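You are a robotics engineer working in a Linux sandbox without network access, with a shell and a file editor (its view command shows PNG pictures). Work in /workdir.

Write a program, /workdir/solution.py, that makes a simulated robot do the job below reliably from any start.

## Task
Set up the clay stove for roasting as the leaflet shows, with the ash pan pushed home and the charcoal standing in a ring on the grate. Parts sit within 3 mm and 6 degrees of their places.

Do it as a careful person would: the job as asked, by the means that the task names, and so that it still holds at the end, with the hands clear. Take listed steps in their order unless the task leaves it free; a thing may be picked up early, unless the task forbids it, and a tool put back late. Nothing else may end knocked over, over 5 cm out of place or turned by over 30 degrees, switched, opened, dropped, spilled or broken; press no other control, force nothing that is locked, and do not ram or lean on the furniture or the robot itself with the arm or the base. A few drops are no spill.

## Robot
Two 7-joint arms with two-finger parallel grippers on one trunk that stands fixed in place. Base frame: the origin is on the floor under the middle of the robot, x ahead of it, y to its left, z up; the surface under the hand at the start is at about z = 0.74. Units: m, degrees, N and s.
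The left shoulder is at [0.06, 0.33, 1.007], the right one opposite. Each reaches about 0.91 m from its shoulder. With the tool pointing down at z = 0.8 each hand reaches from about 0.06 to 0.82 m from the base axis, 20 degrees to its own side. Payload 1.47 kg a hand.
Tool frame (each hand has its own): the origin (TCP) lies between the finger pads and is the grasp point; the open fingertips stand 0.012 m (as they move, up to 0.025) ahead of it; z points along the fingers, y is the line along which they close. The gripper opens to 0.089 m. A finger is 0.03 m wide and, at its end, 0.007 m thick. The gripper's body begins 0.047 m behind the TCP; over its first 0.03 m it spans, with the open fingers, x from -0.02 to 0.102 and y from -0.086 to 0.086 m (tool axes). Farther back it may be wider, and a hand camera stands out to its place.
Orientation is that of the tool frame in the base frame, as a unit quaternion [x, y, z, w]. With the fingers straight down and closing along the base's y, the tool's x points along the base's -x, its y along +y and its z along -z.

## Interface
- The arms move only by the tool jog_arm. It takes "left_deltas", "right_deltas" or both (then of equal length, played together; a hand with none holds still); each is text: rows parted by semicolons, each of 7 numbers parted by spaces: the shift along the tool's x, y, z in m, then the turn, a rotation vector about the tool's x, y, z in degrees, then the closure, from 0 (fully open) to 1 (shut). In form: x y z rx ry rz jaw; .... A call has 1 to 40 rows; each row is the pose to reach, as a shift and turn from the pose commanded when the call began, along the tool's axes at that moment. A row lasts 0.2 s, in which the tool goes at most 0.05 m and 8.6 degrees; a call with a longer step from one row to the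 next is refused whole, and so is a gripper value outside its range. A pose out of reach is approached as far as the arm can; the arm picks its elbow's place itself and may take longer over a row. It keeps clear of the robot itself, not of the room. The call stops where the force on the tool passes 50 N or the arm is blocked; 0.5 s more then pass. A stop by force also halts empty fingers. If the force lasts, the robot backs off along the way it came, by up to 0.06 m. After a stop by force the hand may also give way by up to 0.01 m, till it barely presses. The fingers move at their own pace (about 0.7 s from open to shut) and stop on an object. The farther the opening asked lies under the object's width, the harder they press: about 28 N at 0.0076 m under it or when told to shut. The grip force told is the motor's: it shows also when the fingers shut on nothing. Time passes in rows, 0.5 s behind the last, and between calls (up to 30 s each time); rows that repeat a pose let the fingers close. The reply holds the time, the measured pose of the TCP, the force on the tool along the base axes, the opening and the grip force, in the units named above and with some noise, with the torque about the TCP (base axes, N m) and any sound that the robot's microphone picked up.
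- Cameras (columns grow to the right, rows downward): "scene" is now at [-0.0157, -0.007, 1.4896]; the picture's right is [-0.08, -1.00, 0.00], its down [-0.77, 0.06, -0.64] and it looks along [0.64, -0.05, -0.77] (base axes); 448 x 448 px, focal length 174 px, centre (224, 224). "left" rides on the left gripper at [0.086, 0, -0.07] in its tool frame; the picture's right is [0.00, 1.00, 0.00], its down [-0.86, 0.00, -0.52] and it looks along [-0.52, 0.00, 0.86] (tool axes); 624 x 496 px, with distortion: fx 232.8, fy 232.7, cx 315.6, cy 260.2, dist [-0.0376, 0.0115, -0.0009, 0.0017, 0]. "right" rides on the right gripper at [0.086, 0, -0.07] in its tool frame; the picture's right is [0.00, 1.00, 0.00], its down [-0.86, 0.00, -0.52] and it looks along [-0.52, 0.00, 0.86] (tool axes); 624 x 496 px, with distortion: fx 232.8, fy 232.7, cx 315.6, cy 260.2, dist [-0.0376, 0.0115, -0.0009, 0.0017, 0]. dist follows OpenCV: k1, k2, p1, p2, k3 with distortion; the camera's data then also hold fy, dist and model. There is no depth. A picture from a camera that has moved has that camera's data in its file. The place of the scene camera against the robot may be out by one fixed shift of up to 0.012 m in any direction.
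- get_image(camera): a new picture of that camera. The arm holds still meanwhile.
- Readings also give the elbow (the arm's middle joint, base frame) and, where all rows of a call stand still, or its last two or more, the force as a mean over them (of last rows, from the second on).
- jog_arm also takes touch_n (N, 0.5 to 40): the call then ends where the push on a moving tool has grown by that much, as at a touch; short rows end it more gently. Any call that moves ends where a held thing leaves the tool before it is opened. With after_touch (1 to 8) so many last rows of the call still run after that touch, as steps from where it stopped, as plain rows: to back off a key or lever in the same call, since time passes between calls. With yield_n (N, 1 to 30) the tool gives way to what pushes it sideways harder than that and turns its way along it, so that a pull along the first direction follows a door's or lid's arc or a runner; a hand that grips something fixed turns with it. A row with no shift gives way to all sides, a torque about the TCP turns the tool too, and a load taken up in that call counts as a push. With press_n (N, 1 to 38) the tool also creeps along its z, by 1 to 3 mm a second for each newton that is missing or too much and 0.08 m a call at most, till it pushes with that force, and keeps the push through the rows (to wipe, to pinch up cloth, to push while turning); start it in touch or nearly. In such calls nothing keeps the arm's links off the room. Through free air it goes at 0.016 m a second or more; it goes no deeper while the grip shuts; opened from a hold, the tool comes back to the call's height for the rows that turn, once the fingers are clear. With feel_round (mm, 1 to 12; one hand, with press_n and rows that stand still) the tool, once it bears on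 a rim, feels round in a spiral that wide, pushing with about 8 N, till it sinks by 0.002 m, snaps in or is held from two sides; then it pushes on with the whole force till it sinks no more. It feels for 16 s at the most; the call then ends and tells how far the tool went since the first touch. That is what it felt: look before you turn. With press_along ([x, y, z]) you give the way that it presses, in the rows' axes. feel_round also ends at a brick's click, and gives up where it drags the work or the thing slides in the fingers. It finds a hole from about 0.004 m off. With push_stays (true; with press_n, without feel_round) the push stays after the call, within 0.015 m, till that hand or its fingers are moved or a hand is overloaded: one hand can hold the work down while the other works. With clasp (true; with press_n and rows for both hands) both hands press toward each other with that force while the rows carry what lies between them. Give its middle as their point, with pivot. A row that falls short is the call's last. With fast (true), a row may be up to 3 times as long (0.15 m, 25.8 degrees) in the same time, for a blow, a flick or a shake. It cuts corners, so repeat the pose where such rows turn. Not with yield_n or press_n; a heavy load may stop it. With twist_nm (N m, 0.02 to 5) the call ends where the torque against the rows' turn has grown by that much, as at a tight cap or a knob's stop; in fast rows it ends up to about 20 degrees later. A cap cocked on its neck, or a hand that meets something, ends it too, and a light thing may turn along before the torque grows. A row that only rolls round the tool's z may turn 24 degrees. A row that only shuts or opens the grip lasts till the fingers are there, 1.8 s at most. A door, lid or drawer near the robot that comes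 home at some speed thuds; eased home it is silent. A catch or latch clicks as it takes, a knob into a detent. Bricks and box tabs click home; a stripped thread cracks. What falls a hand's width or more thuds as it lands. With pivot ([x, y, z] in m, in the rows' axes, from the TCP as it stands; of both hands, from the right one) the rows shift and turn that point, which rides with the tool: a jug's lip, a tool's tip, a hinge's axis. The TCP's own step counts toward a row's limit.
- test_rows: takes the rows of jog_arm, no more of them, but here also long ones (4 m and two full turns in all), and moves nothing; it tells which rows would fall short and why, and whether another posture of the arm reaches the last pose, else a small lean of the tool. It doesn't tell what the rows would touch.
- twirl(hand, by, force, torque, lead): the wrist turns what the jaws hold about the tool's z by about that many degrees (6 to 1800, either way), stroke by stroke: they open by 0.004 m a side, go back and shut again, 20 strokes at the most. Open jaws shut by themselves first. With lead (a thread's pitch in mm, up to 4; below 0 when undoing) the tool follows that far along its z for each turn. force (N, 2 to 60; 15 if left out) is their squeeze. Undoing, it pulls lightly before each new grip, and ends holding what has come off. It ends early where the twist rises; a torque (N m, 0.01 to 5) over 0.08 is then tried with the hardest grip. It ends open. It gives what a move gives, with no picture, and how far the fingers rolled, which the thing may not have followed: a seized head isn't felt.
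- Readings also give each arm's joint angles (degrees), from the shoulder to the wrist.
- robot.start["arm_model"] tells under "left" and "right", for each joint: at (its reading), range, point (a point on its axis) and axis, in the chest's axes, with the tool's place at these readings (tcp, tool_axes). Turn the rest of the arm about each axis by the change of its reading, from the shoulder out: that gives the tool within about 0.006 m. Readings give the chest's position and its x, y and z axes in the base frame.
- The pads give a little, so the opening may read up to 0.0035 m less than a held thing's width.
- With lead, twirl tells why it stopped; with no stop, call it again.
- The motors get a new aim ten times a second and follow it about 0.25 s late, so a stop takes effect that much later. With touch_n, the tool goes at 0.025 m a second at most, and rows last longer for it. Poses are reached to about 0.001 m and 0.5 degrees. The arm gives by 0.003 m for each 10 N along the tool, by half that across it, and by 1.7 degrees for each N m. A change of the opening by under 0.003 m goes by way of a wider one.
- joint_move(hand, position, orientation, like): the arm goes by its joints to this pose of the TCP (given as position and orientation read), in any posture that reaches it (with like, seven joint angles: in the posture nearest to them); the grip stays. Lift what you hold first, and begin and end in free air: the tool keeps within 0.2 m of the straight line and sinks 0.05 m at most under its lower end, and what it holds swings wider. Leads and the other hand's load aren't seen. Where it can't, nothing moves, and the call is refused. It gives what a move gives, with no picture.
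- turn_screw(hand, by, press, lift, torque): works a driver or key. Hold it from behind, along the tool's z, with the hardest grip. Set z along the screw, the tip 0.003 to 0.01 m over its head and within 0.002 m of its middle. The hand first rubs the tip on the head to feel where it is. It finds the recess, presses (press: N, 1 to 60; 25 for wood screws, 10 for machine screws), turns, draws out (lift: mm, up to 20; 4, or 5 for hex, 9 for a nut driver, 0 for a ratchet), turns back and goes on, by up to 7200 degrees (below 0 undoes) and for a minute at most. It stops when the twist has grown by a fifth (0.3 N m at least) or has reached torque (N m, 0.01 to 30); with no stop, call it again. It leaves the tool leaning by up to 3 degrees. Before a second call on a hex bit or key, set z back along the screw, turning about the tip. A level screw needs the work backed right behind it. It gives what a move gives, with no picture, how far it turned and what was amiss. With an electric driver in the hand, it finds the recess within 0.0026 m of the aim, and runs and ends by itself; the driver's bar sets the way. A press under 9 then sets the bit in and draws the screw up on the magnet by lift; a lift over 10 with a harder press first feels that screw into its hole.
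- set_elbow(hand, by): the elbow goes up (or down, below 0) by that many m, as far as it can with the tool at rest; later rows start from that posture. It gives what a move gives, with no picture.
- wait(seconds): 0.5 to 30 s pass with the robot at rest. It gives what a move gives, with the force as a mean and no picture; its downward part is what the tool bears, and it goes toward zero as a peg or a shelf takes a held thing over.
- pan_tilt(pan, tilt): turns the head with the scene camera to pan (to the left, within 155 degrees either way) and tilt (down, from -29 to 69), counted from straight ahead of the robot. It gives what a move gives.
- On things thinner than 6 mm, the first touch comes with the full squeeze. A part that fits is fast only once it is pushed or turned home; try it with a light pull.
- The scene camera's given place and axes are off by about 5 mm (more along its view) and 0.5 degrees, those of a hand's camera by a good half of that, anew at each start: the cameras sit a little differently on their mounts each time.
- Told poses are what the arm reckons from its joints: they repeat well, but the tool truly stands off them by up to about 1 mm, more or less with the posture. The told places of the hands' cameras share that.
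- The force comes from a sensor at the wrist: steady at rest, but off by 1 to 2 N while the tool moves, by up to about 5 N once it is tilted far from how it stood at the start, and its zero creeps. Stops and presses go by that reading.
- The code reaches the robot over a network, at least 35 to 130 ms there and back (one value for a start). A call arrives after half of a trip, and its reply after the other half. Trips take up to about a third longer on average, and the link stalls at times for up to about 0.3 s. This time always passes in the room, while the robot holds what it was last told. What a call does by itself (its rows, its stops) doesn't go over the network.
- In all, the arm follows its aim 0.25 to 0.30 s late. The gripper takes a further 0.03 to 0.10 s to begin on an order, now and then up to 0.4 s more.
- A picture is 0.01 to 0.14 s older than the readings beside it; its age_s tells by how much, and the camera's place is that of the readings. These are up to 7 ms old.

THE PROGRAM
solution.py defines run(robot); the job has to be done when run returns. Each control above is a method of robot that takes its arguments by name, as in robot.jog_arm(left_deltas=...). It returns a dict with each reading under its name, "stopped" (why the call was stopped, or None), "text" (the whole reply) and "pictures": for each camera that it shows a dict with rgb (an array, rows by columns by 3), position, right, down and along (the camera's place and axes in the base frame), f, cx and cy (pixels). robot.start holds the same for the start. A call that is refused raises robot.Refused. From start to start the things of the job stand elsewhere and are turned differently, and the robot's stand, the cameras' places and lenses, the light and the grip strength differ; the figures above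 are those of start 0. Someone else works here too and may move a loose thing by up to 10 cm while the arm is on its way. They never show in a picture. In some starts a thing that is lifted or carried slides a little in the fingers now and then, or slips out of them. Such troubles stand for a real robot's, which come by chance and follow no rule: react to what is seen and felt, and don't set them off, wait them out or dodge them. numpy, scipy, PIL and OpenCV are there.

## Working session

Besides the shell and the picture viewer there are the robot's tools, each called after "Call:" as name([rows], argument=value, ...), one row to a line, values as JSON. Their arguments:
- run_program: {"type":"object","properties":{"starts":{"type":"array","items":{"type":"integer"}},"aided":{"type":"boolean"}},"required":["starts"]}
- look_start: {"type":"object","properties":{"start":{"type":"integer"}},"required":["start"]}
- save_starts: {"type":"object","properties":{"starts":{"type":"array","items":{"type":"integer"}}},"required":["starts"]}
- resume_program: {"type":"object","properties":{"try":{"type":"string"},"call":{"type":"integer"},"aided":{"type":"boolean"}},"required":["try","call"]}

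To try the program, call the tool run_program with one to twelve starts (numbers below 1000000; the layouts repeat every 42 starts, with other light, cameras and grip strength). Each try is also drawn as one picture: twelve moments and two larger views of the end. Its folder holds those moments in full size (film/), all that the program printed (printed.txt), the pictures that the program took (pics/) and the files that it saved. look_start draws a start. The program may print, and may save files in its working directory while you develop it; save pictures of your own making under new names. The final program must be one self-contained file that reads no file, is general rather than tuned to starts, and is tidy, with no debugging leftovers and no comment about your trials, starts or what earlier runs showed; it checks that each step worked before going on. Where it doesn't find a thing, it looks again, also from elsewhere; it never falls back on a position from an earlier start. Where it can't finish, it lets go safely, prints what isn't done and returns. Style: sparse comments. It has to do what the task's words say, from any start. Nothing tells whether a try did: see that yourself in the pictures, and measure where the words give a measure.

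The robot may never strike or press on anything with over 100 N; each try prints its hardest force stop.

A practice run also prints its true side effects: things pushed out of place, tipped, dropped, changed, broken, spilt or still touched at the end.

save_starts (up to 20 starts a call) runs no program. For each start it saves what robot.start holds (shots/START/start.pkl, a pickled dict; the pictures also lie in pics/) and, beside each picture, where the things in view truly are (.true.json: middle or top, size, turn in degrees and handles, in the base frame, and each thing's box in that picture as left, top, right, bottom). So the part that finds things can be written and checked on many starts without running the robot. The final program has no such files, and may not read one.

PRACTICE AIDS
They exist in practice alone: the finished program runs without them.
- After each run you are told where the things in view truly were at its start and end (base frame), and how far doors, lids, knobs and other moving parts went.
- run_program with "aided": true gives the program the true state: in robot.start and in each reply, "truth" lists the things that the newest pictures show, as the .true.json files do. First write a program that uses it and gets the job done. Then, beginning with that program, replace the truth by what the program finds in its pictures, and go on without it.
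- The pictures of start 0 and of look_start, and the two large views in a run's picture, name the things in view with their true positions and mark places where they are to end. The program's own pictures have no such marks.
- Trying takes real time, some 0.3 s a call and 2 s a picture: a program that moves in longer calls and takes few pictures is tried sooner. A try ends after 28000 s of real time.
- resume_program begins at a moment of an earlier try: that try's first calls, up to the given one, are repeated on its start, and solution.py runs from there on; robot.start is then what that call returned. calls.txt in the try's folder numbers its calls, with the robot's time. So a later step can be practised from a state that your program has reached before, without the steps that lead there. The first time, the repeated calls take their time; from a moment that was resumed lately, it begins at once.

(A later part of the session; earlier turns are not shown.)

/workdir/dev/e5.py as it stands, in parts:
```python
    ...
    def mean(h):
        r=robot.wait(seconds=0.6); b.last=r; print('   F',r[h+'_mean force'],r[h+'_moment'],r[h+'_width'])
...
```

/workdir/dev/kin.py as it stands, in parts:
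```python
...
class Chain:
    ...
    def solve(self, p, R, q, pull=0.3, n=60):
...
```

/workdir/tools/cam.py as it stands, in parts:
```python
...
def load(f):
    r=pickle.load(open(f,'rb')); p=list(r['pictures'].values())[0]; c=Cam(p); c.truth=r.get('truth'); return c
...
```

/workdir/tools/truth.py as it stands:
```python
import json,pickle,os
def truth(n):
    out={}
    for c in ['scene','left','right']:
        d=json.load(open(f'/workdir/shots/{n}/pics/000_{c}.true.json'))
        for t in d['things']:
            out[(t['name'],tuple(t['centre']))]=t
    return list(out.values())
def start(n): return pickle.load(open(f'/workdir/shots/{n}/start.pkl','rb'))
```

View /workdir/v/a.png

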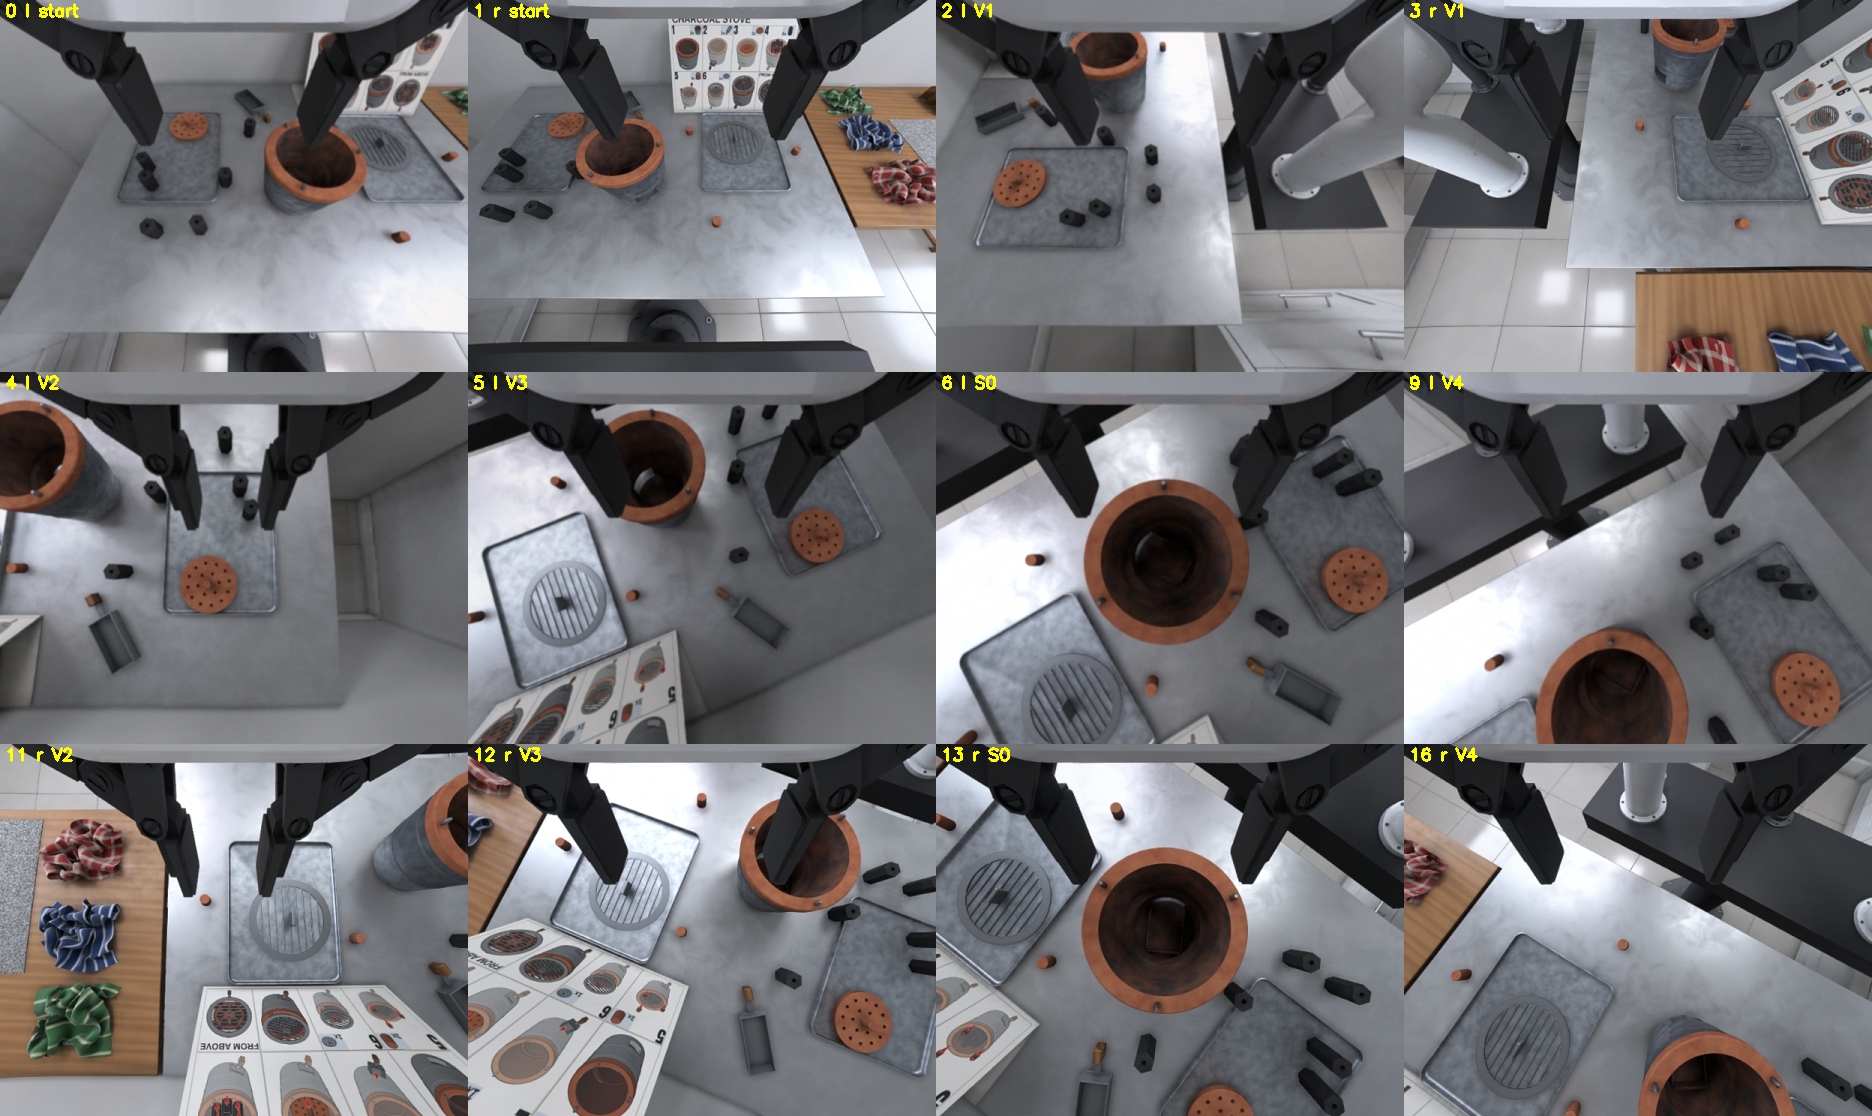

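```bash
cd /workdir; python - <<'E'
import sys; sys.path.insert(0,'tools')
from truth import *
import numpy as np
from scipy.spatial.transform import Rotation as Rot
np.set_printoptions(precision=4,suppress=True,linewidth=200)
for n in range(0,42,6):
    s=start(n)
    for h in('left','right'):
        p=s['pictures'][h]; R=Rot.from_quat(s[h+'_orientation']).as_matrix()
        print(n,h[0],R.T@(p['position']-np.array(s[h+'_position'])),R.T@p['along'],R.T@p['right'],p['f'],p['fy'],p['cx'],p['cy'],p['dist'][:2],p['rgb'].shape,p['model'])
E
```

```text
0 l [ 0.0865 -0.0003 -0.0689] [-0.5175  0.0009  0.8557] [ 0.0013  1.     -0.0003] 232.8 232.7 315.6 260.2 [-0.0376  0.0115] (496, 624, 3) radial
0 r [ 0.0863 -0.0002 -0.0686] [-0.5176  0.      0.8557] [0.0002 1.     0.0002] 232.8 232.7 315.6 260.2 [-0.0376  0.0115] (496, 624, 3) radial
6 l [ 0.086   0.0001 -0.0693] [-0.5172 -0.0011  0.8559] [-0.0003  1.      0.0012] 232.8 232.7 315.6 260.2 [-0.0376  0.0115] (496, 624, 3) radial
6 r [ 0.0863  0.0002 -0.069 ] [-0.5175  0.      0.8557] [0.0001 1.     0.    ] 232.8 232.7 315.6 260.2 [-0.0376  0.0115] (496, 624, 3) radial
12 l [ 0.086  -0.0002 -0.069 ] [-0.5172 -0.0011  0.8559] [0.0007 1.     0.0018] 232.8 232.7 315.6 260.2 [-0.0376  0.0115] (496, 624, 3) radial
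12 r [ 0.0864 -0.0003 -0.0689] [-0.5175 -0.0001  0.8557] [0.0015 1.     0.0011] 232.8 232.7 315.6 260.2 [-0.0376  0.0115] (496, 624, 3) radial
18 l [ 0.0857  0.0001 -0.0689] [-0.5181 -0.0005  0.8553] [-0.0025  1.     -0.0009] 232.8 232.7 315.6 260.2 [-0.0376  0.0115] (496, 624, 3) radial
18 r [ 0.086  -0.0001 -0.0687] [-0.5176 -0.0009  0.8556] [-0.002   1.     -0.0001] 232.8 232.7 315.6 260.2 [-0.0376  0.0115] (496, 624, 3) radial
24 l [ 0.0861  0.0001 -0.0692] [-0.518  -0.0009  0.8554] [-0.0017  1.      0.    ] 232.8 232.7 315.6 260.2 [-0.0376  0.0115] (496, 624, 3) radial
24 r [ 0.0862  0.0001 -0.069 ] [-0.518   0.0004  0.8554] [-0.0002  1.     -0.0006] 232.8 232.7 315.6 260.2 [-0.0376  0.0115] (496, 624, 3) radial
30 l [ 0.0862  0.0003 -0.0693] [-0.5162  0.0008  0.8564] [ 0.0007  1.     -0.0005] 232.8 232.7 315.6 260.2 [-0.0376  0.0115] (496, 624, 3) radial
30 r [ 0.0861  0.0002 -0.0689] [-0.5154 -0.0006  0.857 ] [0.0001 1.     0.0008] 232.8 232.7 315.6 260.2 [-0.0376  0.0115] (496, 624, 3) radial
36 l [ 0.0864  0.0002 -0.0691] [-0.5178 -0.0004  0.8554] [-0.0021  1.     -0.0007] 232.8 232.7 315.6 260.2 [-0.0376  0.0115] (496, 624, 3) radial
36 r [ 0.0862  0.     -0.0691] [-0.5171 -0.0002  0.8559] [0.0001 1.     0.0002] 232.8 232.7 315.6 260.2 [-0.0376  0.0115] (496, 624, 3) radial
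```

```bash
cd /workdir; mkdir -p src; cat > src/s0_head.py <<'E'
"""Sets up the clay stove: ash pan, grate, ring of charcoal, pot rests and grill."""
import itertools
import math
from dataclasses import dataclass
from functools import cached_property, lru_cache

import cv2
import numpy as np
from scipy import ndimage
from scipy.spatial.transform import Rotation

TABLE = 0.740
TRAY_FLOOR = 0.745
TRAY_RIM = 0.754
FULL_WIDTH = 0.0887
UP = np.array([0.0, 0.0, 1.0])


class Trouble(Exception):
    """A step did not work out; the job looks again and goes on from what it finds."""


# ---------------------------------------------------------------- geometry

def heading(angle):
    return np.array([math.cos(math.radians(angle)), math.sin(math.radians(angle)), 0.0])


def bearing(vector):
    return math.degrees(math.atan2(vector[1], vector[0]))


def wrap(angle, period=360.0):
    return (angle + period / 2) % period - period / 2


def apart(a, b):
    return math.hypot(a[0] - b[0], a[1] - b[1])


def spin(axis, angle):
    x, y, z = axis
    c, s = math.cos(angle), math.sin(angle)
    t = 1 - c
    return np.array([[t * x * x + c, t * x * y - s * z, t * x * z + s * y],
                     [t * x * y + s * z, t * y * y + c, t * y * z - s * x],
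                     [t * x * z - s * y, t * y * z + s * x, t * z * z + c]])


def frame(position=(0, 0, 0), axes=np.eye(3)):
    pose = np.eye(4)
    pose[:3, :3], pose[:3, 3] = axes, position
    return pose


def upright(position, yaw=0.0):
    return frame(position, spin(UP, math.radians(yaw)))


def tool_pose(position, yaw, pitch=0.0):
    """Fingers down with the camera behind them as seen along yaw; pitch swings them forward."""
    axes = spin(UP, math.radians(yaw)) @ spin((0, -1, 0), math.radians(pitch))
    return frame(position, axes @ np.diag([-1.0, 1.0, -1.0]))


def twist(values):
    angle = math.sqrt(values[3] ** 2 + values[4] ** 2 + values[5] ** 2)
    return frame(values[:3], spin(np.asarray(values[3:]) / angle, angle) if angle else np.eye(3))


def inverse(pose):
    return frame(-pose[:3, :3].T @ pose[:3, 3], pose[:3, :3].T)


def shifted(pose, by):
    return frame(pose[:3, 3] + by, pose[:3, :3])


def carried(pose, points):
    return points @ pose[:3, :3].T + pose[:3, 3]


def yaw_of(pose):
    return bearing(pose[:3, 0])


def tilt_of(pose):
    return math.degrees(math.acos(np.clip(pose[2, 2], -1, 1)))


def polygon(radius, sides, turn=0.0, centre=(0, 0)):
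    angles = np.radians(turn) + 2 * np.pi * np.arange(sides) / sides
    return np.c_[np.cos(angles), np.sin(angles)] * radius + centre


def rectangle(x0, x1, y0, y1):
    return np.array([[x0, y0], [x1, y0], [x1, y1], [x0, y1]], float)


def at_height(outline, z):
    return np.c_[outline, np.full(len(outline), z)]


def fingertip(width):
    return math.sqrt(0.055 ** 2 - (width / 2 - 0.009) ** 2) - 0.0299


@lru_cache(maxsize=None)
def hand_parts(width):
    """The gripper as pairs of rectangles in the tool frame, each pair bounding one convex part."""
    half, tip = width / 2, fingertip(width)
    finger = [((tip, 0.015, half, half + 0.007), (tip - 0.009, 0.015, half, half + 0.007)),
              ((tip - 0.009, 0.015, half, half + 0.0125), (tip - 0.040, 0.015, half, half + 0.0125)),
              ((tip - 0.036, 0.019, half + 0.002, half + 0.016), (tip - 0.066, 0.012, half + 0.002, half + 0.051)),
              ((tip - 0.036, 0.019, half + 0.002, half + 0.016), (-0.060, 0.019, 0.013, 0.03)),
              ((tip - 0.066, 0.012, 0.03, half + 0.053), (-0.090, 0.012, 0.03, 0.056))]
    parts = [[at_height(rectangle(-x, x, side * y0, side * y1), z) for z, x, y0, y1 in pair]
             for pair in finger for side in (1, -1)]
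    body = [((-0.047, -0.02, 0.02, 0.05), (-0.062, -0.037, 0.037, 0.055)),
            ((-0.062, -0.037, 0.037, 0.055), (-0.135, -0.037, 0.037, 0.055)),
            ((-0.080, -0.058, -0.03, 0.018), (-0.135, -0.058, -0.03, 0.018)),
            ((-0.135, -0.042, 0.042, 0.042), (-0.200, -0.042, 0.042, 0.042)),
            ((-0.063, 0.075, 0.095, 0.015), (-0.085, 0.055, 0.113, 0.015)),
            ((-0.085, 0.055, 0.113, 0.015), (-0.140, 0.037, 0.085, 0.015))]
    return parts + [[at_height(rectangle(x0, x1, -y, y), z) for z, x0, x1, y in pair] for pair in body]
E
cat > src/s2_view.py <<'E'


# ---------------------------------------------------------------- pictures and edges

DARK, LIGHT, CLAY, PLAIN, EITHER, COAL = range(6)


class View:
    """One picture of a hand camera, with the pose and opening of the hand that took it."""

    def __init__(self, picture, tool, width, mount):
        self.rgb = picture['rgb']
        axes = Rotation.from_matrix(np.array([picture[k] for k in ('right', 'down', 'along')]).T).as_matrix()
        self.told = frame(picture['position'], axes)
        self.focal = np.array([picture['f'], picture.get('fy', picture['f'])])
        self.centre = np.array([picture['cx'], picture['cy']])
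        self.dist = picture.get('dist', np.zeros(5))
        self.tool, self.width = tool, width
        self.remount(mount)

    def remount(self, mount):
        self.pose = self.told @ mount
        self.eye = self.pose[:3, 3]
        self.__dict__.pop('free', None)

    def project(self, points):
        local = (points - self.eye) @ self.pose[:3, :3]
        depth = np.maximum(local[..., 2], 0.5 * np.hypot(local[..., 0], local[..., 1]) + 1e-9)
        x, y = local[..., 0] / depth, local[..., 1] / depth
        k1, k2, p1, p2, k3 = self.dist
        r2 = x * x + y * y
        gain = 1 + r2 * (k1 + r2 * (k2 + r2 * k3))
        u = x * gain + 2 * p1 * x * y + p2 * (r2 + 2 * x * x)
        v = y * gain + p1 * (r2 + 2 * y * y) + 2 * p2 * x * y
        return np.stack([u, v], -1) * self.focal + self.centre

    def cover(self, bodies, grow=3):
        """Mask of the pixels that show any of these convex bodies."""
        mask = np.zeros(self.rgb.shape[:2], np.uint8)
        for corners in bodies:
            cv2.fillConvexPoly(mask, cv2.convexHull(np.round(self.project(corners)).astype(np.int32)), 1)
        return cv2.dilate(mask, np.ones((2 * grow + 1,) * 2, np.uint8))

    @cached_property
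    def free(self):
        bodies = [carried(self.tool, np.vstack(part)) for part in hand_parts(round(self.width, 4))[:12]]
        mask = 1 - self.cover(bodies)
        mask[:3] = mask[-3:] = mask[:, :3] = mask[:, -3:] = 0
        return mask

    @cached_property
    def colours(self):
        """Brightness, redness and greyness, with the camera's colour cast taken out."""
        rgb = self.rgb.astype(np.float32)
        some = rgb[::4, ::4].reshape(-1, 3)
        level = some.mean(1)
        grey = some[(level > 45) & (level < 235) & (some[:, 0] < 1.35 * some[:, 2])]
        if len(grey) > 100:
            rgb /= np.median(grey / grey.mean(1, keepdims=True), 0)
        red, blue = rgb[..., 0], rgb[..., 2]
        return np.dstack([rgb.mean(2), red - blue, blue - 0.45 * red])

    @cached_property
    def grain(self):
        rough = cv2.GaussianBlur(self.colours, (0, 0), 0.7) - cv2.GaussianBlur(self.colours, (0, 0), 2.0)
        return 1.5 * np.median(np.abs(rough[::3, ::3]), (0, 1)) + 0.3

    @staticmethod
    def read(image, pixels, smooth=True):
        pixels = pixels.astype(np.float32)
        return cv2.remap(image, pixels[..., 0], pixels[..., 1], cv2.INTER_LINEAR if smooth else cv2.INTER_NEAREST)


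def lines(starts, ends, outward, cue):
    """Straight edges as rows of start, end, direction to the outside and what the inside looks like."""
    starts = np.atleast_2d(starts)
    return np.c_[starts, np.atleast_2d(ends), np.broadcast_to(outward, starts.shape), np.full(len(starts), cue)]


def loop(outline, z, cue):
    starts = at_height(outline, z)
    ends = np.roll(starts, -1, 0)
    return lines(starts, ends, np.cross(ends - starts, UP), cue)


def prism(outline, z0, z1, eye, cue, crease=None):
    """The outline of a prism as seen from eye and, with crease, the near edges of its top."""
    low, high = loop(outline, z0, cue), loop(outline, z1, cue)
    facing = np.einsum('ij,ij->i', eye - low[:, :3], low[:, 6:9]) > 0
    middle = np.r_[outline.mean(0), (z0 + z1) / 2]
    sides = facing != np.roll(facing, 1)
    edges = np.vstack([high[facing != (eye[2] > z1)], low[facing != (eye[2] < z0)],
                       lines(low[sides, :3], high[sides, :3], UP, cue)])
    edges[:, 6:9] = (edges[:, :3] + edges[:, 3:6]) / 2 - middle
    if crease is None or eye[2] < z1:
        return edges
    high[:, 9] = crease
    return np.vstack([edges, high[facing]])


def spread(view, edges, pose, spacing):
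    """Points along the edges, with their pixels and the outward normals in the picture."""
    length = np.linalg.norm(view.project(carried(pose, edges[:, 3:6])) - view.project(carried(pose, edges[:, :3])), axis=1)
    marks = np.arange(spacing / 2, length.sum(), spacing)
    which = np.searchsorted(np.cumsum(length), marks)
    edges = edges[which]
    along = edges[:, 3:6] - edges[:, :3]
    points = edges[:, 3:6] - along * ((np.cumsum(length)[which] - marks) / length[which])[:, None]
    pixels, ahead, outside = (view.project(carried(pose, points + step)) for step in (0, 0.01 * along, 0.001 * edges[:, 6:9]))
    normals = (ahead - pixels)[:, ::-1] * (1, -1)
    normals /= np.linalg.norm(normals, axis=1, keepdims=True) + 1e-12
    normals *= np.where(np.sum(normals * (outside - pixels), 1) < 0, -1, 1)[:, None]
    return points, pixels, normals, edges[:, 9].astype(int)


def find_edges(view, edges, pose, reach, mask):
    """For points on the model's edges: the nearest clear edge in the picture, across the edge."""
    points, pixels, normals, cues = spread(view, edges, pose, 2.5)
    if len(points):
        seen = view.read(mask, pixels[:, None], False)[:, 0] > 0
        points, pixels, normals, cues = points[seen], pixels[seen], normals[seen], cues[seen]
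    if not len(points):
        return points, pixels, normals, np.zeros(0)
    offsets = np.arange(-reach - 1.5, reach + 1.51, 0.5)
    across = pixels[:, None] + normals[:, None] * offsets[:, None]
    sideways = (normals[:, ::-1] * (1, -1))[:, None]
    colours = sum(view.read(view.colours, across + step * sideways) for step in (-1, 0, 1)) / 3
    rows = np.arange(len(points))
    channel = np.array([0, 0, 1, 1, 0, 2])[cues]
    profile = colours[rows, :, channel]
    rise = profile[:, 4:] - profile[:, :-4]
    rise = np.where((cues == EITHER)[:, None], np.abs(rise), rise * np.array([1, -1, -1, 1, 1, -1])[cues, None])
    strength = rise / (view.grain[channel][:, None] + 0.012 * colours[:, 2:-2, 0])
    peak = (rise[:, 1:-1] >= rise[:, :-2]) & (rise[:, 1:-1] > rise[:, 2:])
    merit = np.sqrt(np.maximum(strength[:, 1:-1], 0)) * peak * np.exp(-0.7 * (offsets[3:-3] / reach) ** 2)
    best = merit.argmax(1) + 1
    before, top, after = (rise[rows, best + k] for k in (-1, 0, 1))
    offset = offsets[2:-2][best] + np.clip(0.25 * (after - before) / (2 * top - before - after + 1e-6), -0.25, 0.25)
    weight = np.clip((strength[rows, best] - 1.2) / 4, 0, 1) * peak[rows, best - 1]
    return points, pixels + normals * offset[:, None], normals, weight


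def fit(views, model, place, leeway, reaches, masks=None):
    """Moves a model until its edges lie on those in the pictures.

    place(values, view) is the model's pose for a twist, whose six values may be about leeway in size.
    Returns the twist and the share of the visible edges that were found.
    """
    leeway = np.array(leeway, float)
    loose = np.flatnonzero(leeway)
    values = np.zeros(6)
    masks = masks or [view.free for view in views]
    for reach in reaches:
        found = []
        for view, mask in zip(views, masks):
            pose = place(values, view)
            found.append(find_edges(view, model(carried(inverse(pose), view.eye)), pose, reach, mask))
        weight = np.concatenate([edges[3] for edges in found])
        if len(weight) < 12:
            return values, 0.0

        def misses(values):
            return np.concatenate([np.sum((view.project(carried(place(values, view), points)) - pixels) * normals, 1)
                                   for view, (points, pixels, normals, _) in zip(views, found)])

        miss = misses(values)
        slope = np.array([(misses(values + 1e-5 * np.eye(6)[k]) - miss) / 1e-5 for k in loose]).T
        prior = np.diag(1 / leeway[loose] ** 2)
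        step = np.zeros(len(loose))
        for scale in np.geomspace(reach, max(0.5, reach / 5), 5):
            trust = weight / (1 + ((miss + slope @ step) / scale) ** 2) ** 2
            step = -np.linalg.solve(slope.T @ (slope * trust[:, None]) + prior,
                                    slope.T @ (trust * miss) + prior @ values[loose])
        values[loose] += step
    return values, float(np.mean(np.minimum(2 * weight, 1) * (np.abs(miss + slope @ step) < 1.2)))
E
cat > tools/data.py <<'E'
import pickle, glob, numpy as np, cv2, os
from scipy.spatial.transform import Rotation
def module(*extra):
    import types, sys
    m=types.ModuleType('sol'); sys.modules['sol']=m
    for f in sorted(glob.glob('/workdir/src/s*.py')): exec(compile(open(f).read(),f,'exec'),m.__dict__)
    return m
def views(m,path,mounts=None):
    D=pickle.load(open(path,'rb')); out=[]
    for e in D['log']:
        p=dict(e['pic']); p['rgb']=cv2.imdecode(p['rgb'],1); h=e['hand']; r=e['read']
        tool=m.frame(r[h+'_position'],Rotation.from_quat(r[h+'_orientation']).as_matrix())
        v=m.View(p,tool,r[h+'_width'],np.eye(4) if mounts is None else mounts[h]); v.hand=h; v.tag=e['tag']; v.truth=e['truth']; v.reading=r
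        out.append(v)
    return out
def alltruth(V):
    T={}
    for v in V:
        for t in v.truth or []:
            if not any(k[0]==t['name'] and np.linalg.norm(np.array(k[1])-t['centre'])<0.004 for k in T): T[(t['name'],tuple(t['centre']))]=t
    return list(T.values())
def draw(m,v,items,scale=2,crop=None,gamma=0.7):
    im=cv2.resize((255*(v.rgb/255.)**gamma).astype(np.uint8),None,fx=scale,fy=scale,interpolation=cv2.INTER_CUBIC)
    for edges,pose,col in items:
        pts,px,n,c=m.spread(v,edges,pose,2.0)
        for p in px:
            q=(p+.5)*scale-.5
            if abs(q).max()<5000: cv2.circle(im,(int(q[0]*8),int(q[1]*8)),6,col,-1,cv2.LINE_AA,3)
    if crop is not None:
        x,y,r=crop; x=int(x*scale); y=int(y*scale); r=int(r*scale)
        im=cv2.getRectSubPix(im,(2*r,2*r),(x,y))
    return im[::-1,::-1]
def save(f,ims,cols=3):
    ims=[np.ascontiguousarray(i) for i in ims]
    while len(ims)%cols: ims.append(np.zeros_like(ims[0]))
    cv2.imwrite('/workdir/v/'+f,np.vstack([np.hstack(ims[i:i+cols]) for i in range(0,len(ims),cols)])[:,:,::-1])
E
cat > /tmp/t1.py <<'E'
import sys; sys.path.insert(0,'/workdir/tools')
from data import *
m=module()
def fingers(w,P=None):
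    h,t=w/2,m.fingertip(w); out=[]
    for s in(1,-1):
        for a,b,o in [((-.015,0,-.034),(-.015,0,-.003),(0,-1,0)),((-.012,0,-.0005),(.012,0,-.0005),(0,-1,1)),((.015,.002,0),(.015,.006,0),(0,0,1)),((.015,.007,-.007),(.015,.007,-.001),(0,1,0)),((.012,.0125,-.030),(.012,.0125,-.011),(0,1,0))]:
            f=lambda p:(p[0],s*(h+p[1]),t+p[2])
            out.append(m.lines(f(a),f(b),(o[0],s*o[1],o[2]),m.DARK))
    return np.vstack(out)
V=views(m,'/workdir/runs/010_start50/log.pkl')
ims=[]
for h in('left','right'):
    vs=[v for v in V if v.hand==h and v.width>0.08]
    ones=[np.ones(v.rgb.shape[:2],np.uint8) for v in vs]
    val,sc=m.fit(vs,lambda e:fingers(0.0887),lambda x,v:v.told@m.twist(x)@m.inverse(v.told)@v.tool,[.004]*3+[.005]*3,[20,14,8,5,3,2,2],ones)
    print(h,np.round(val[:3]*1000,2),np.round(np.degrees(val[3:]),2),sc)
    for v in V:
        if v.hand==h: v.remount(m.inverse(m.twist(val)))
for i in (5,4,7,12):
    v=V[i]; im=draw(m,v,[(fingers(v.width),v.tool,(0,255,0))],2).copy()
    c,_=cv2.findContours(cv2.resize(v.free,None,fx=2,fy=2,interpolation=0)[::-1,::-1].copy(),1,1); cv2.drawContours(im,c,-1,(255,0,0),1)
    ims.append(im[:480])
save('a.png',ims,1)
E
python /tmp/t1.py
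```

```text
left [ 0.61  0.63 -4.07] [-0.09  0.02  0.19] 0.38327747530191497
right [ 2.59  1.38 -6.22] [ 0.01 -0.05 -0.07] 0.5798799710573146
```

View /workdir/v/a.png

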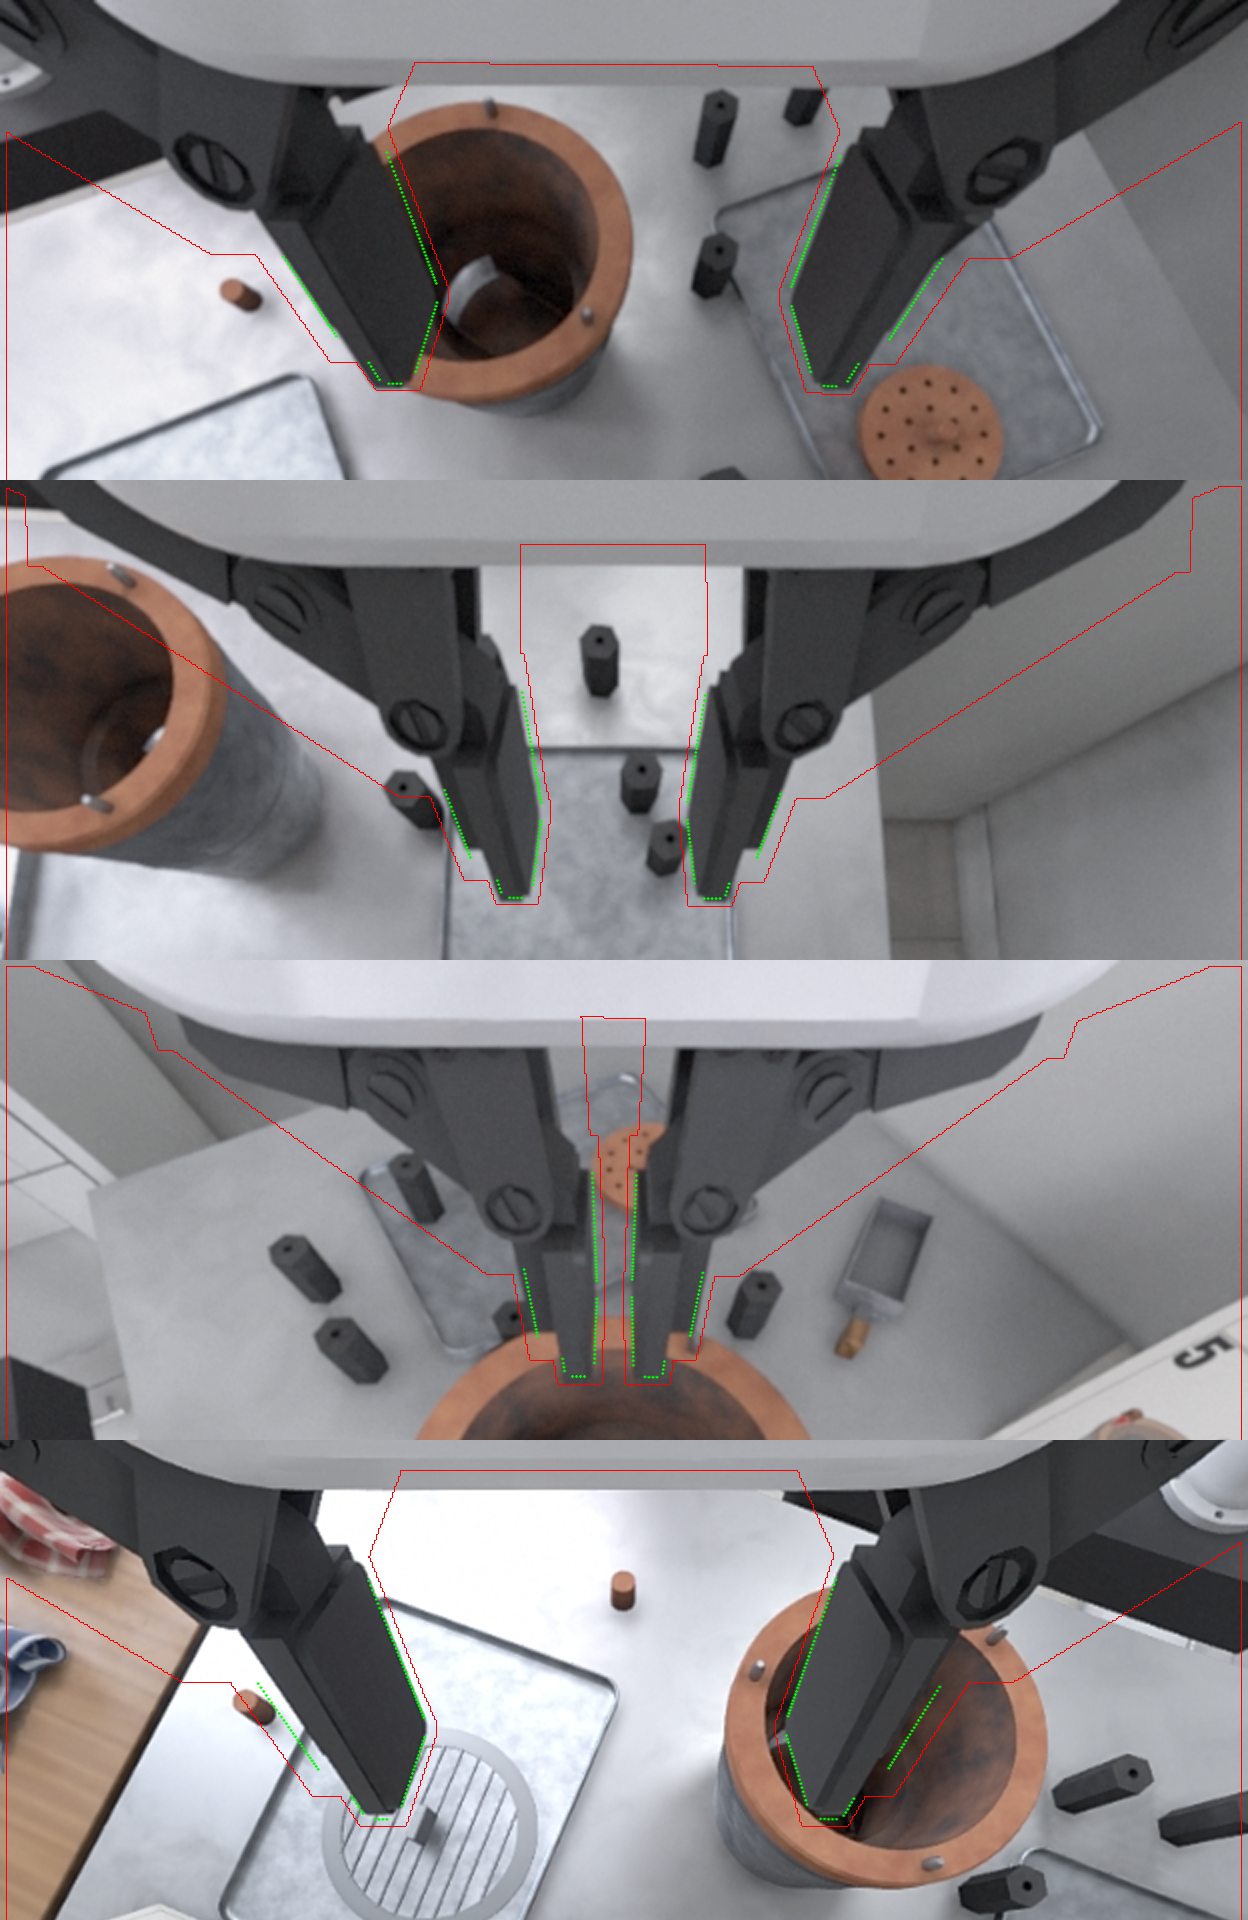

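```bash
cd /workdir; cat > /tmp/t2.py <<'E'
import sys; sys.path.insert(0,'/workdir/tools')
from data import *
m=module()
HEX=m.polygon(0.018,6,30)
def move(e,T):
    e=e.copy(); e[:,:3]=m.carried(T,e[:,:3]); e[:,3:6]=m.carried(T,e[:,3:6]); e[:,6:9]=e[:,6:9]@T[:3,:3].T; return e
def world(T,rin=0.077):
    def f(eye):
        out=[]
        for t in T:
            P=m.upright([*t['centre'][:2],t['foot_top_z'][0]],t['yaw']); e=m.carried(m.inverse(P),eye)
            if t['name']=='charcoal briquette': out.append(move(m.prism(HEX,0,0.055,e,m.DARK),P))
            if t['name']=='clay grate': out.append(move(m.prism(m.polygon(0.064,48),0,0.012,e,m.CLAY),P))
            if t['name']=='pot rest' and not t['tilt']: out.append(move(m.prism(m.polygon(0.0123,24),0,0.024,e,m.CLAY),P))
            if t['name']=='clay stove': out.append(move(m.loop(m.polygon(rin,72),0.15,m.DARK),P))
        return np.vstack(out)
    return f
M={}
for f in sorted(glob.glob('/workdir/runs/010*/log.pkl')):
    V=views(m,f); T=alltruth(V); M[f]={}
    for h in('left','right'):
        vs=[v for v in V if v.hand==h]
        val,sc=m.fit(vs,world(T),lambda x,v:v.told@m.twist(x)@m.inverse(v.told),[.01]*3+[.02]*3,[8,6,4,3,2,2])
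        print(f[-15:-8],h[0],np.round(val[:3]*1000,1),np.round(np.degrees(val[3:]),2),round(sc,2))
        M[f][h]=m.inverse(m.twist(val))
pickle.dump(M,open('/workdir/dev/mounts.pkl','wb'))
V=views(m,f,M[f]); ims=[]
for i in (5,6,12,13):
    v=V[i]; ims.append(draw(m,v,[(world(T)(v.eye),np.eye(4),(0,255,0))],1.5))
save('a.png',ims,2)
E
time python /tmp/t2.py
```

```text
start44 l [0.1 1.4 3.3] [-0.03  0.19  0.21] 0.87
start44 r [-2.  -1.3 -9.1] [ 0.12  0.35 -0.42] 0.82
start46 l [ 1.9 -3.9 -0.3] [ 0.14  0.33 -0.22] 0.84
start46 r [-0.8 -3.7  1.3] [ 0.19  0.03 -0.12] 0.68Traceback (most recent call last):
  File "/tmp/t2.py", line 23, in <module>
    val,sc=m.fit(vs,world(T),lambda x,v:v.told@m.twist(x)@m.inverse(v.told),[.01]*3+[.02]*3,[8,6,4,3,2,2])
           ~~~~~^^^^^^^^^^^^^^^^^^^^^^^^^^^^^^^^^^^^^^^^^^^^^^^^^^^^^^^^^^^^^^^^^^^^^^^^^^^^^^^^^^^^^^^^^^
  File "/workdir/src/s2_view.py", line 157, in fit
    found.append(find_edges(view, model(carried(inverse(pose), view.eye)), pose, reach, mask))
                                  ~~~~~^^^^^^^^^^^^^^^^^^^^^^^^^^^^^^^^^^
  File "/tmp/t2.py", line 11, in f
    P=m.upright([*t['centre'][:2],t['foot_top_z'][0]],t['yaw']); e=m.carried(m.inverse(P),eye)
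                                  ~^^^^^^^^^^^^^^
KeyError: 'foot_top_z'

real	0m3.524s
user	0m3.391s
sys	0m0.155s
```

View /workdir/v/a.png

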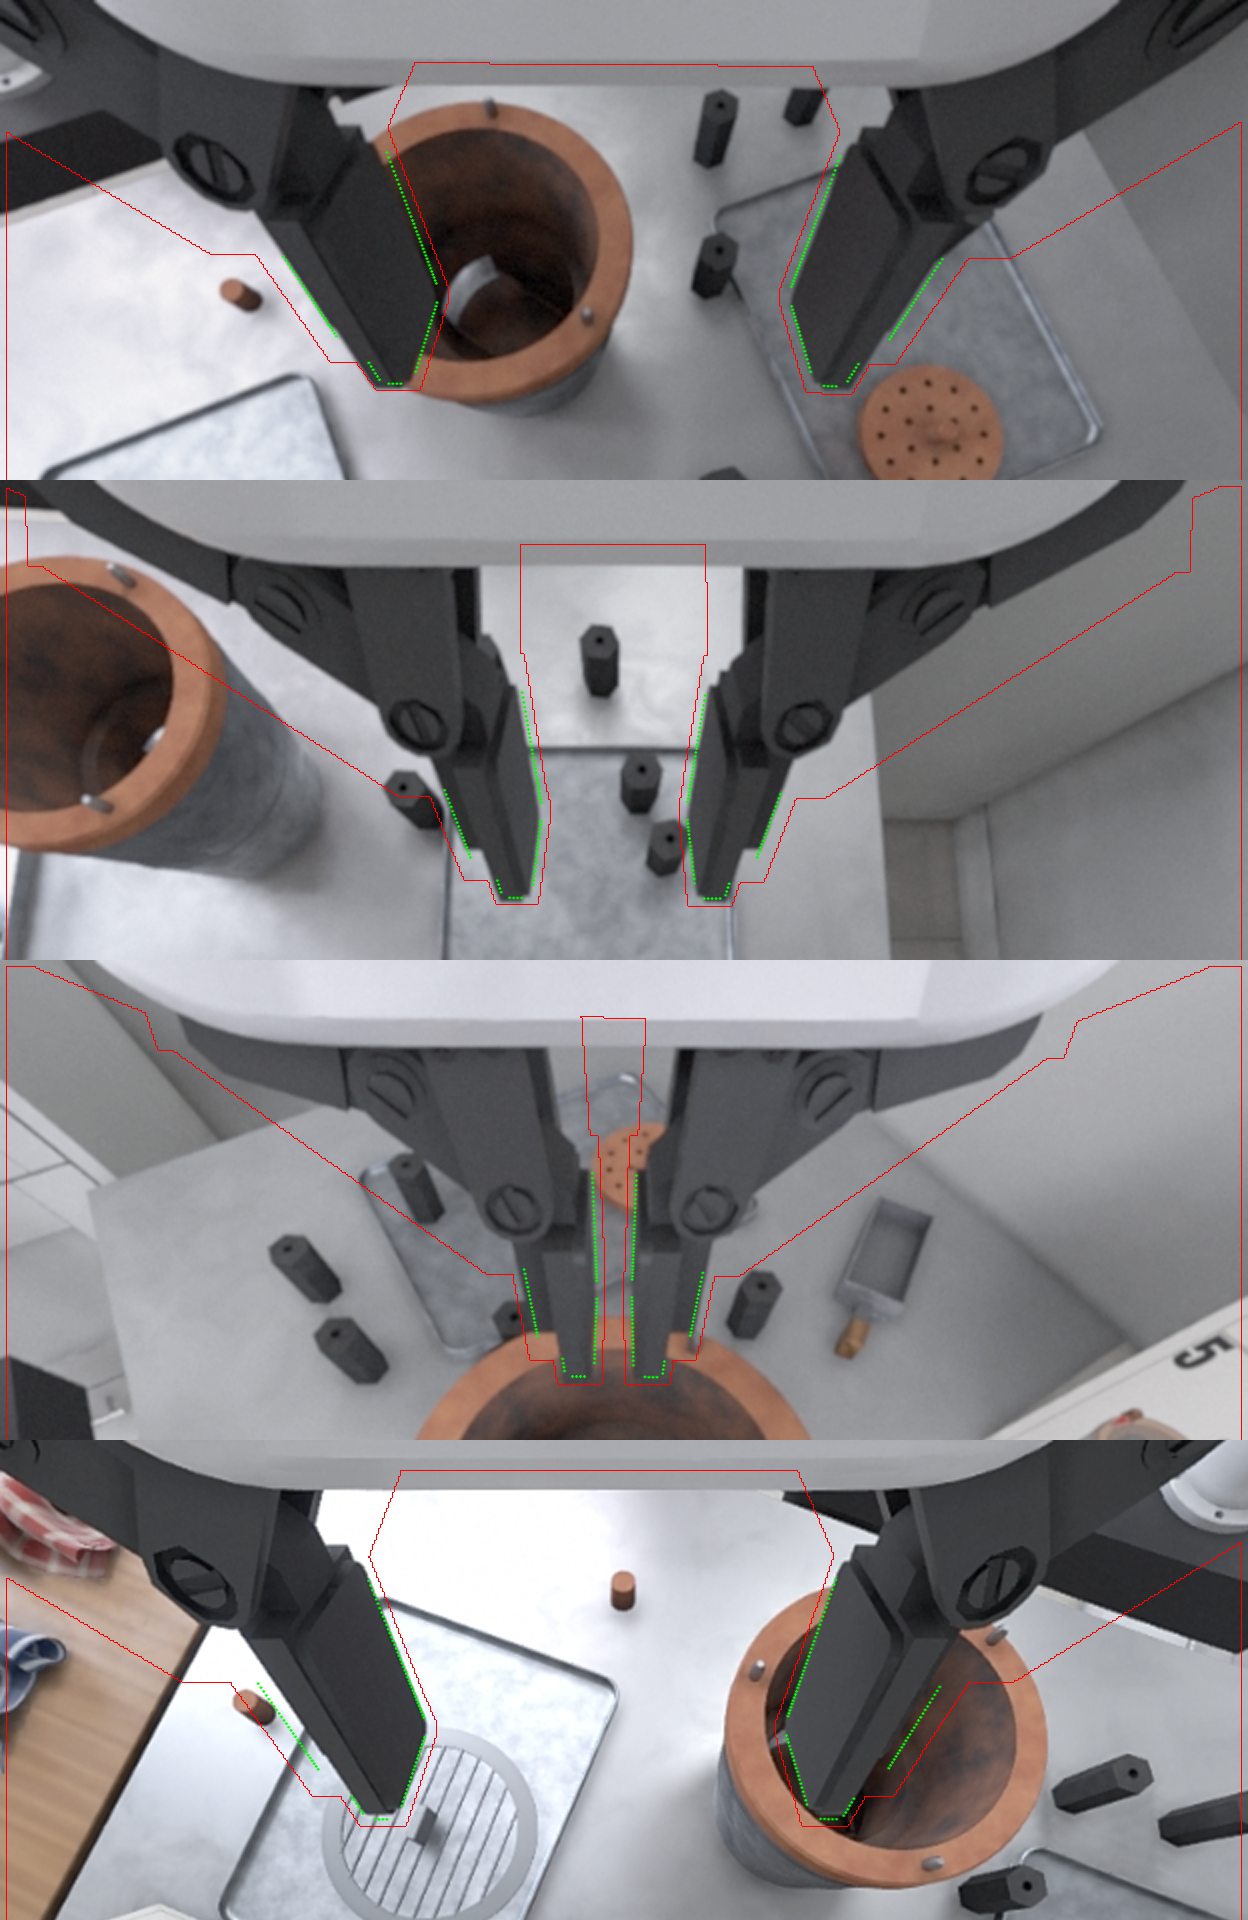

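```bash
cd /workdir; sed -i "s/        for t in v.truth or \[\]:/        for t in v.truth or []:\n            if 'foot_top_z' not in t: continue/" tools/data.py; python /tmp/t2.py; cat > /tmp/t3.py <<'E'
import sys; sys.path.insert(0,'/workdir/tools')
from data import *
from scipy.optimize import least_squares
m=module(); M=pickle.load(open('/workdir/dev/mounts.pkl','rb'))
# each edge: start,end (x,dy,dz), outward, two free directions
E=[[(-.015,0,-.034),(-.015,0,-.003),(0,-1,0),(0,1)],[(-.012,0,-.0005),(.012,0,-.0005),(0,-1,1),(1,2)],[(.015,.0025,0),(.015,.0055,0),(0,0,1),(2,)],[(.015,.007,-.007),(.015,.007,-.0015),(0,1,0),(0,1)],[(.010,.0115,-.028),(.010,.0115,-.012),(0,1,0),(0,1)]]
def seg(k,d,w,s):
    a,b,o,fr=E[k]; a=np.array(a,float); b=np.array(b,float)
    for j,ax in enumerate(fr): a[ax]+=d[j]; b[ax]+=d[j]
    f=lambda p:np.array([p[0],s*(w/2+p[1]),m.fingertip(w)+p[2]])
    return m.lines(f(a),f(b),(o[0],s*o[1],o[2]),m.DARK)
D=[np.zeros(len(e[3])) for e in E]
AV=[]
for f in M:
    for v in views(m,f,M[f]):
        v.colours; v.grain; v.colours=v.colours[280:].copy(); v.centre=v.centre-[0,280]; v.rgb=v.rgb[280:,:,:1].copy(); AV.append(v)
ones=np.ones((216,624),np.uint8)
for reach in (7,4,3):
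  for k in range(len(E)):
    obs=[]
    for v in AV:
        for s in(1,-1):
            e=seg(k,D[k],v.width,s); pts,px,n,w=m.find_edges(v,e,v.tool,reach,ones); g=w>0.9
            if g.sum()>=2: obs.append((v,s,pts[g],px[g],n[g]))
    def res(d,split=False):
        out=[]
        for v,s,pts,px,n in obs:
            dd=np.zeros(3); dd[list(E[k][3])]=d; dd[1]*=s
            out.append(np.median(np.sum((v.project(m.carried(v.tool,pts+dd))-px)*n,1)))
        return np.array(out)
    r=least_squares(res,np.zeros(len(D[k])),loss='soft_l1',f_scale=0.7,x_scale=1e-3); D[k]+=r.x
    W=np.array([o[0].width for o in obs])
    if reach==3: print(k,np.round(D[k]*1000,2),len(obs),[ (round(float(np.median(r.fun[g])),2),round(float(1.48*np.median(abs(r.fun[g]))),2)) for g in (W>.08,(W>.03)&(W<.05),W<.02)])
# body edge
for x in (0.02,):
    d=0
    for reach in (14,6,3):
        R=[]
        for v in AV:
            if v.width<0.08: continue
            e=m.lines((x,-.022,-.047+d),(x,.022,-.047+d),(0,0,1),m.EITHER); pts,px,n,w=m.find_edges(v,e,v.tool,reach,ones)
            if (w>.9).sum()>20: R.append(np.median(np.sum((px-v.project(m.carried(v.tool,pts)))*n,1)[w>.9]))
        d+=np.median(R)/5500; print('body',round(d*1000,2),np.round(np.percentile(R,[10,25,50,75,90]),1))
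E
python /tmp/t3.py
```

```text
start44 l [0.1 1.4 3.3] [-0.03  0.19  0.21] 0.87
start44 r [-2.  -1.3 -9.1] [ 0.12  0.35 -0.42] 0.82
start46 l [ 1.9 -3.9 -0.3] [ 0.14  0.33 -0.22] 0.84
start46 r [-0.8 -3.7  1.3] [ 0.19  0.03 -0.12] 0.68
start47 l [-2.8 -0.6 -4.4] [ 0.21 -0.05 -0.38] 0.77
start47 r [ 1.  -1.   7.5] [-0.15 -0.18  0.11] 0.72
start50 l [-0.2 -1.4 -4.8] [ 0.21  0.11 -0.04] 0.87
start50 r [ 1.6  0.9 -7.2] [-0.19  0.12 -0.04] 0.77
start55 l [ 1.5 -0.8 -0.1] [-0.18 -0.06 -0.05] 0.72
start55 r [ 2.6 -0.8 -4.4] [0.43 0.33 0.13] 0.75
start57 l [0.6 1.4 4.9] [ 0.22  0.1  -0.02] 0.8
start57 r [-1.   3.1  0.3] [-0.2   0.36 -0.28] 0.82
start60 l [-0.2  0.5 -2.9] [-0.17 -0.3  -0.06] 0.79
start60 r [-0.7  2.9  4. ] [0.2  0.02 0.02] 0.78
start66 l [ 3.1  0.7 -1.5] [ 0.36 -0.2   0.27] 0.86
start66 r [-1.  -0.2 -9.2] [ 0.04  0.17 -0.27] 0.89
start68 l [ 3.5 -0.7  1. ] [-0.09 -0.49  0.18] 0.87
start68 r [-1.8 -3.8  1.9] [ 0.29 -0.13  0.02] 0.7
start75 l [ 2.6 -2.5 -1. ] [-0.08  0.12  0.12] 0.81
start75 r [ 1.9  0.3 -6.4] [-0.14  0.11  0.03] 0.79
start80 l [6.6 1.9 1.5] [-0.03 -0.64  0.  ] 0.8
start80 r [-1.8  1.9  1.8] [ 0.18 -0.06 -0.1 ] 0.79
start83 l [-1.4 -1.9  5.1] [0.1  0.35 0.13] 0.78
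start83 r [-0.9  0.8  5.4] [-0.16 -0.01  0.31] 0.79
0 [0.23 0.15] 378 [(0.04, 1.23), (-0.06, 0.94), (-0.15, 1.01)]
1 [ 0.25 -0.19] 363 [(0.09, 1.41), (-0.11, 0.98), (-0.26, 0.8)]
2 [-1.56] 286 [(-0.05, 1.24), (0.15, 0.95), (-0.42, 1.16)]
3 [ 0.8  -0.19] 315 [(-0.06, 1.23), (0.06, 1.16), (-0.24, 1.26)]
4 [-2.21  2.32] 360 [(-0.03, 1.33), (0.16, 1.32), (-0.01, 1.25)]
body 0.54 [-5.8 -2.5  3.   7.8  9.8]
body 0.62 [-4.8 -3.   0.4  4.3  5.4]
body 0.55 [-1.6 -1.2 -0.4  0.7  2.5]
```

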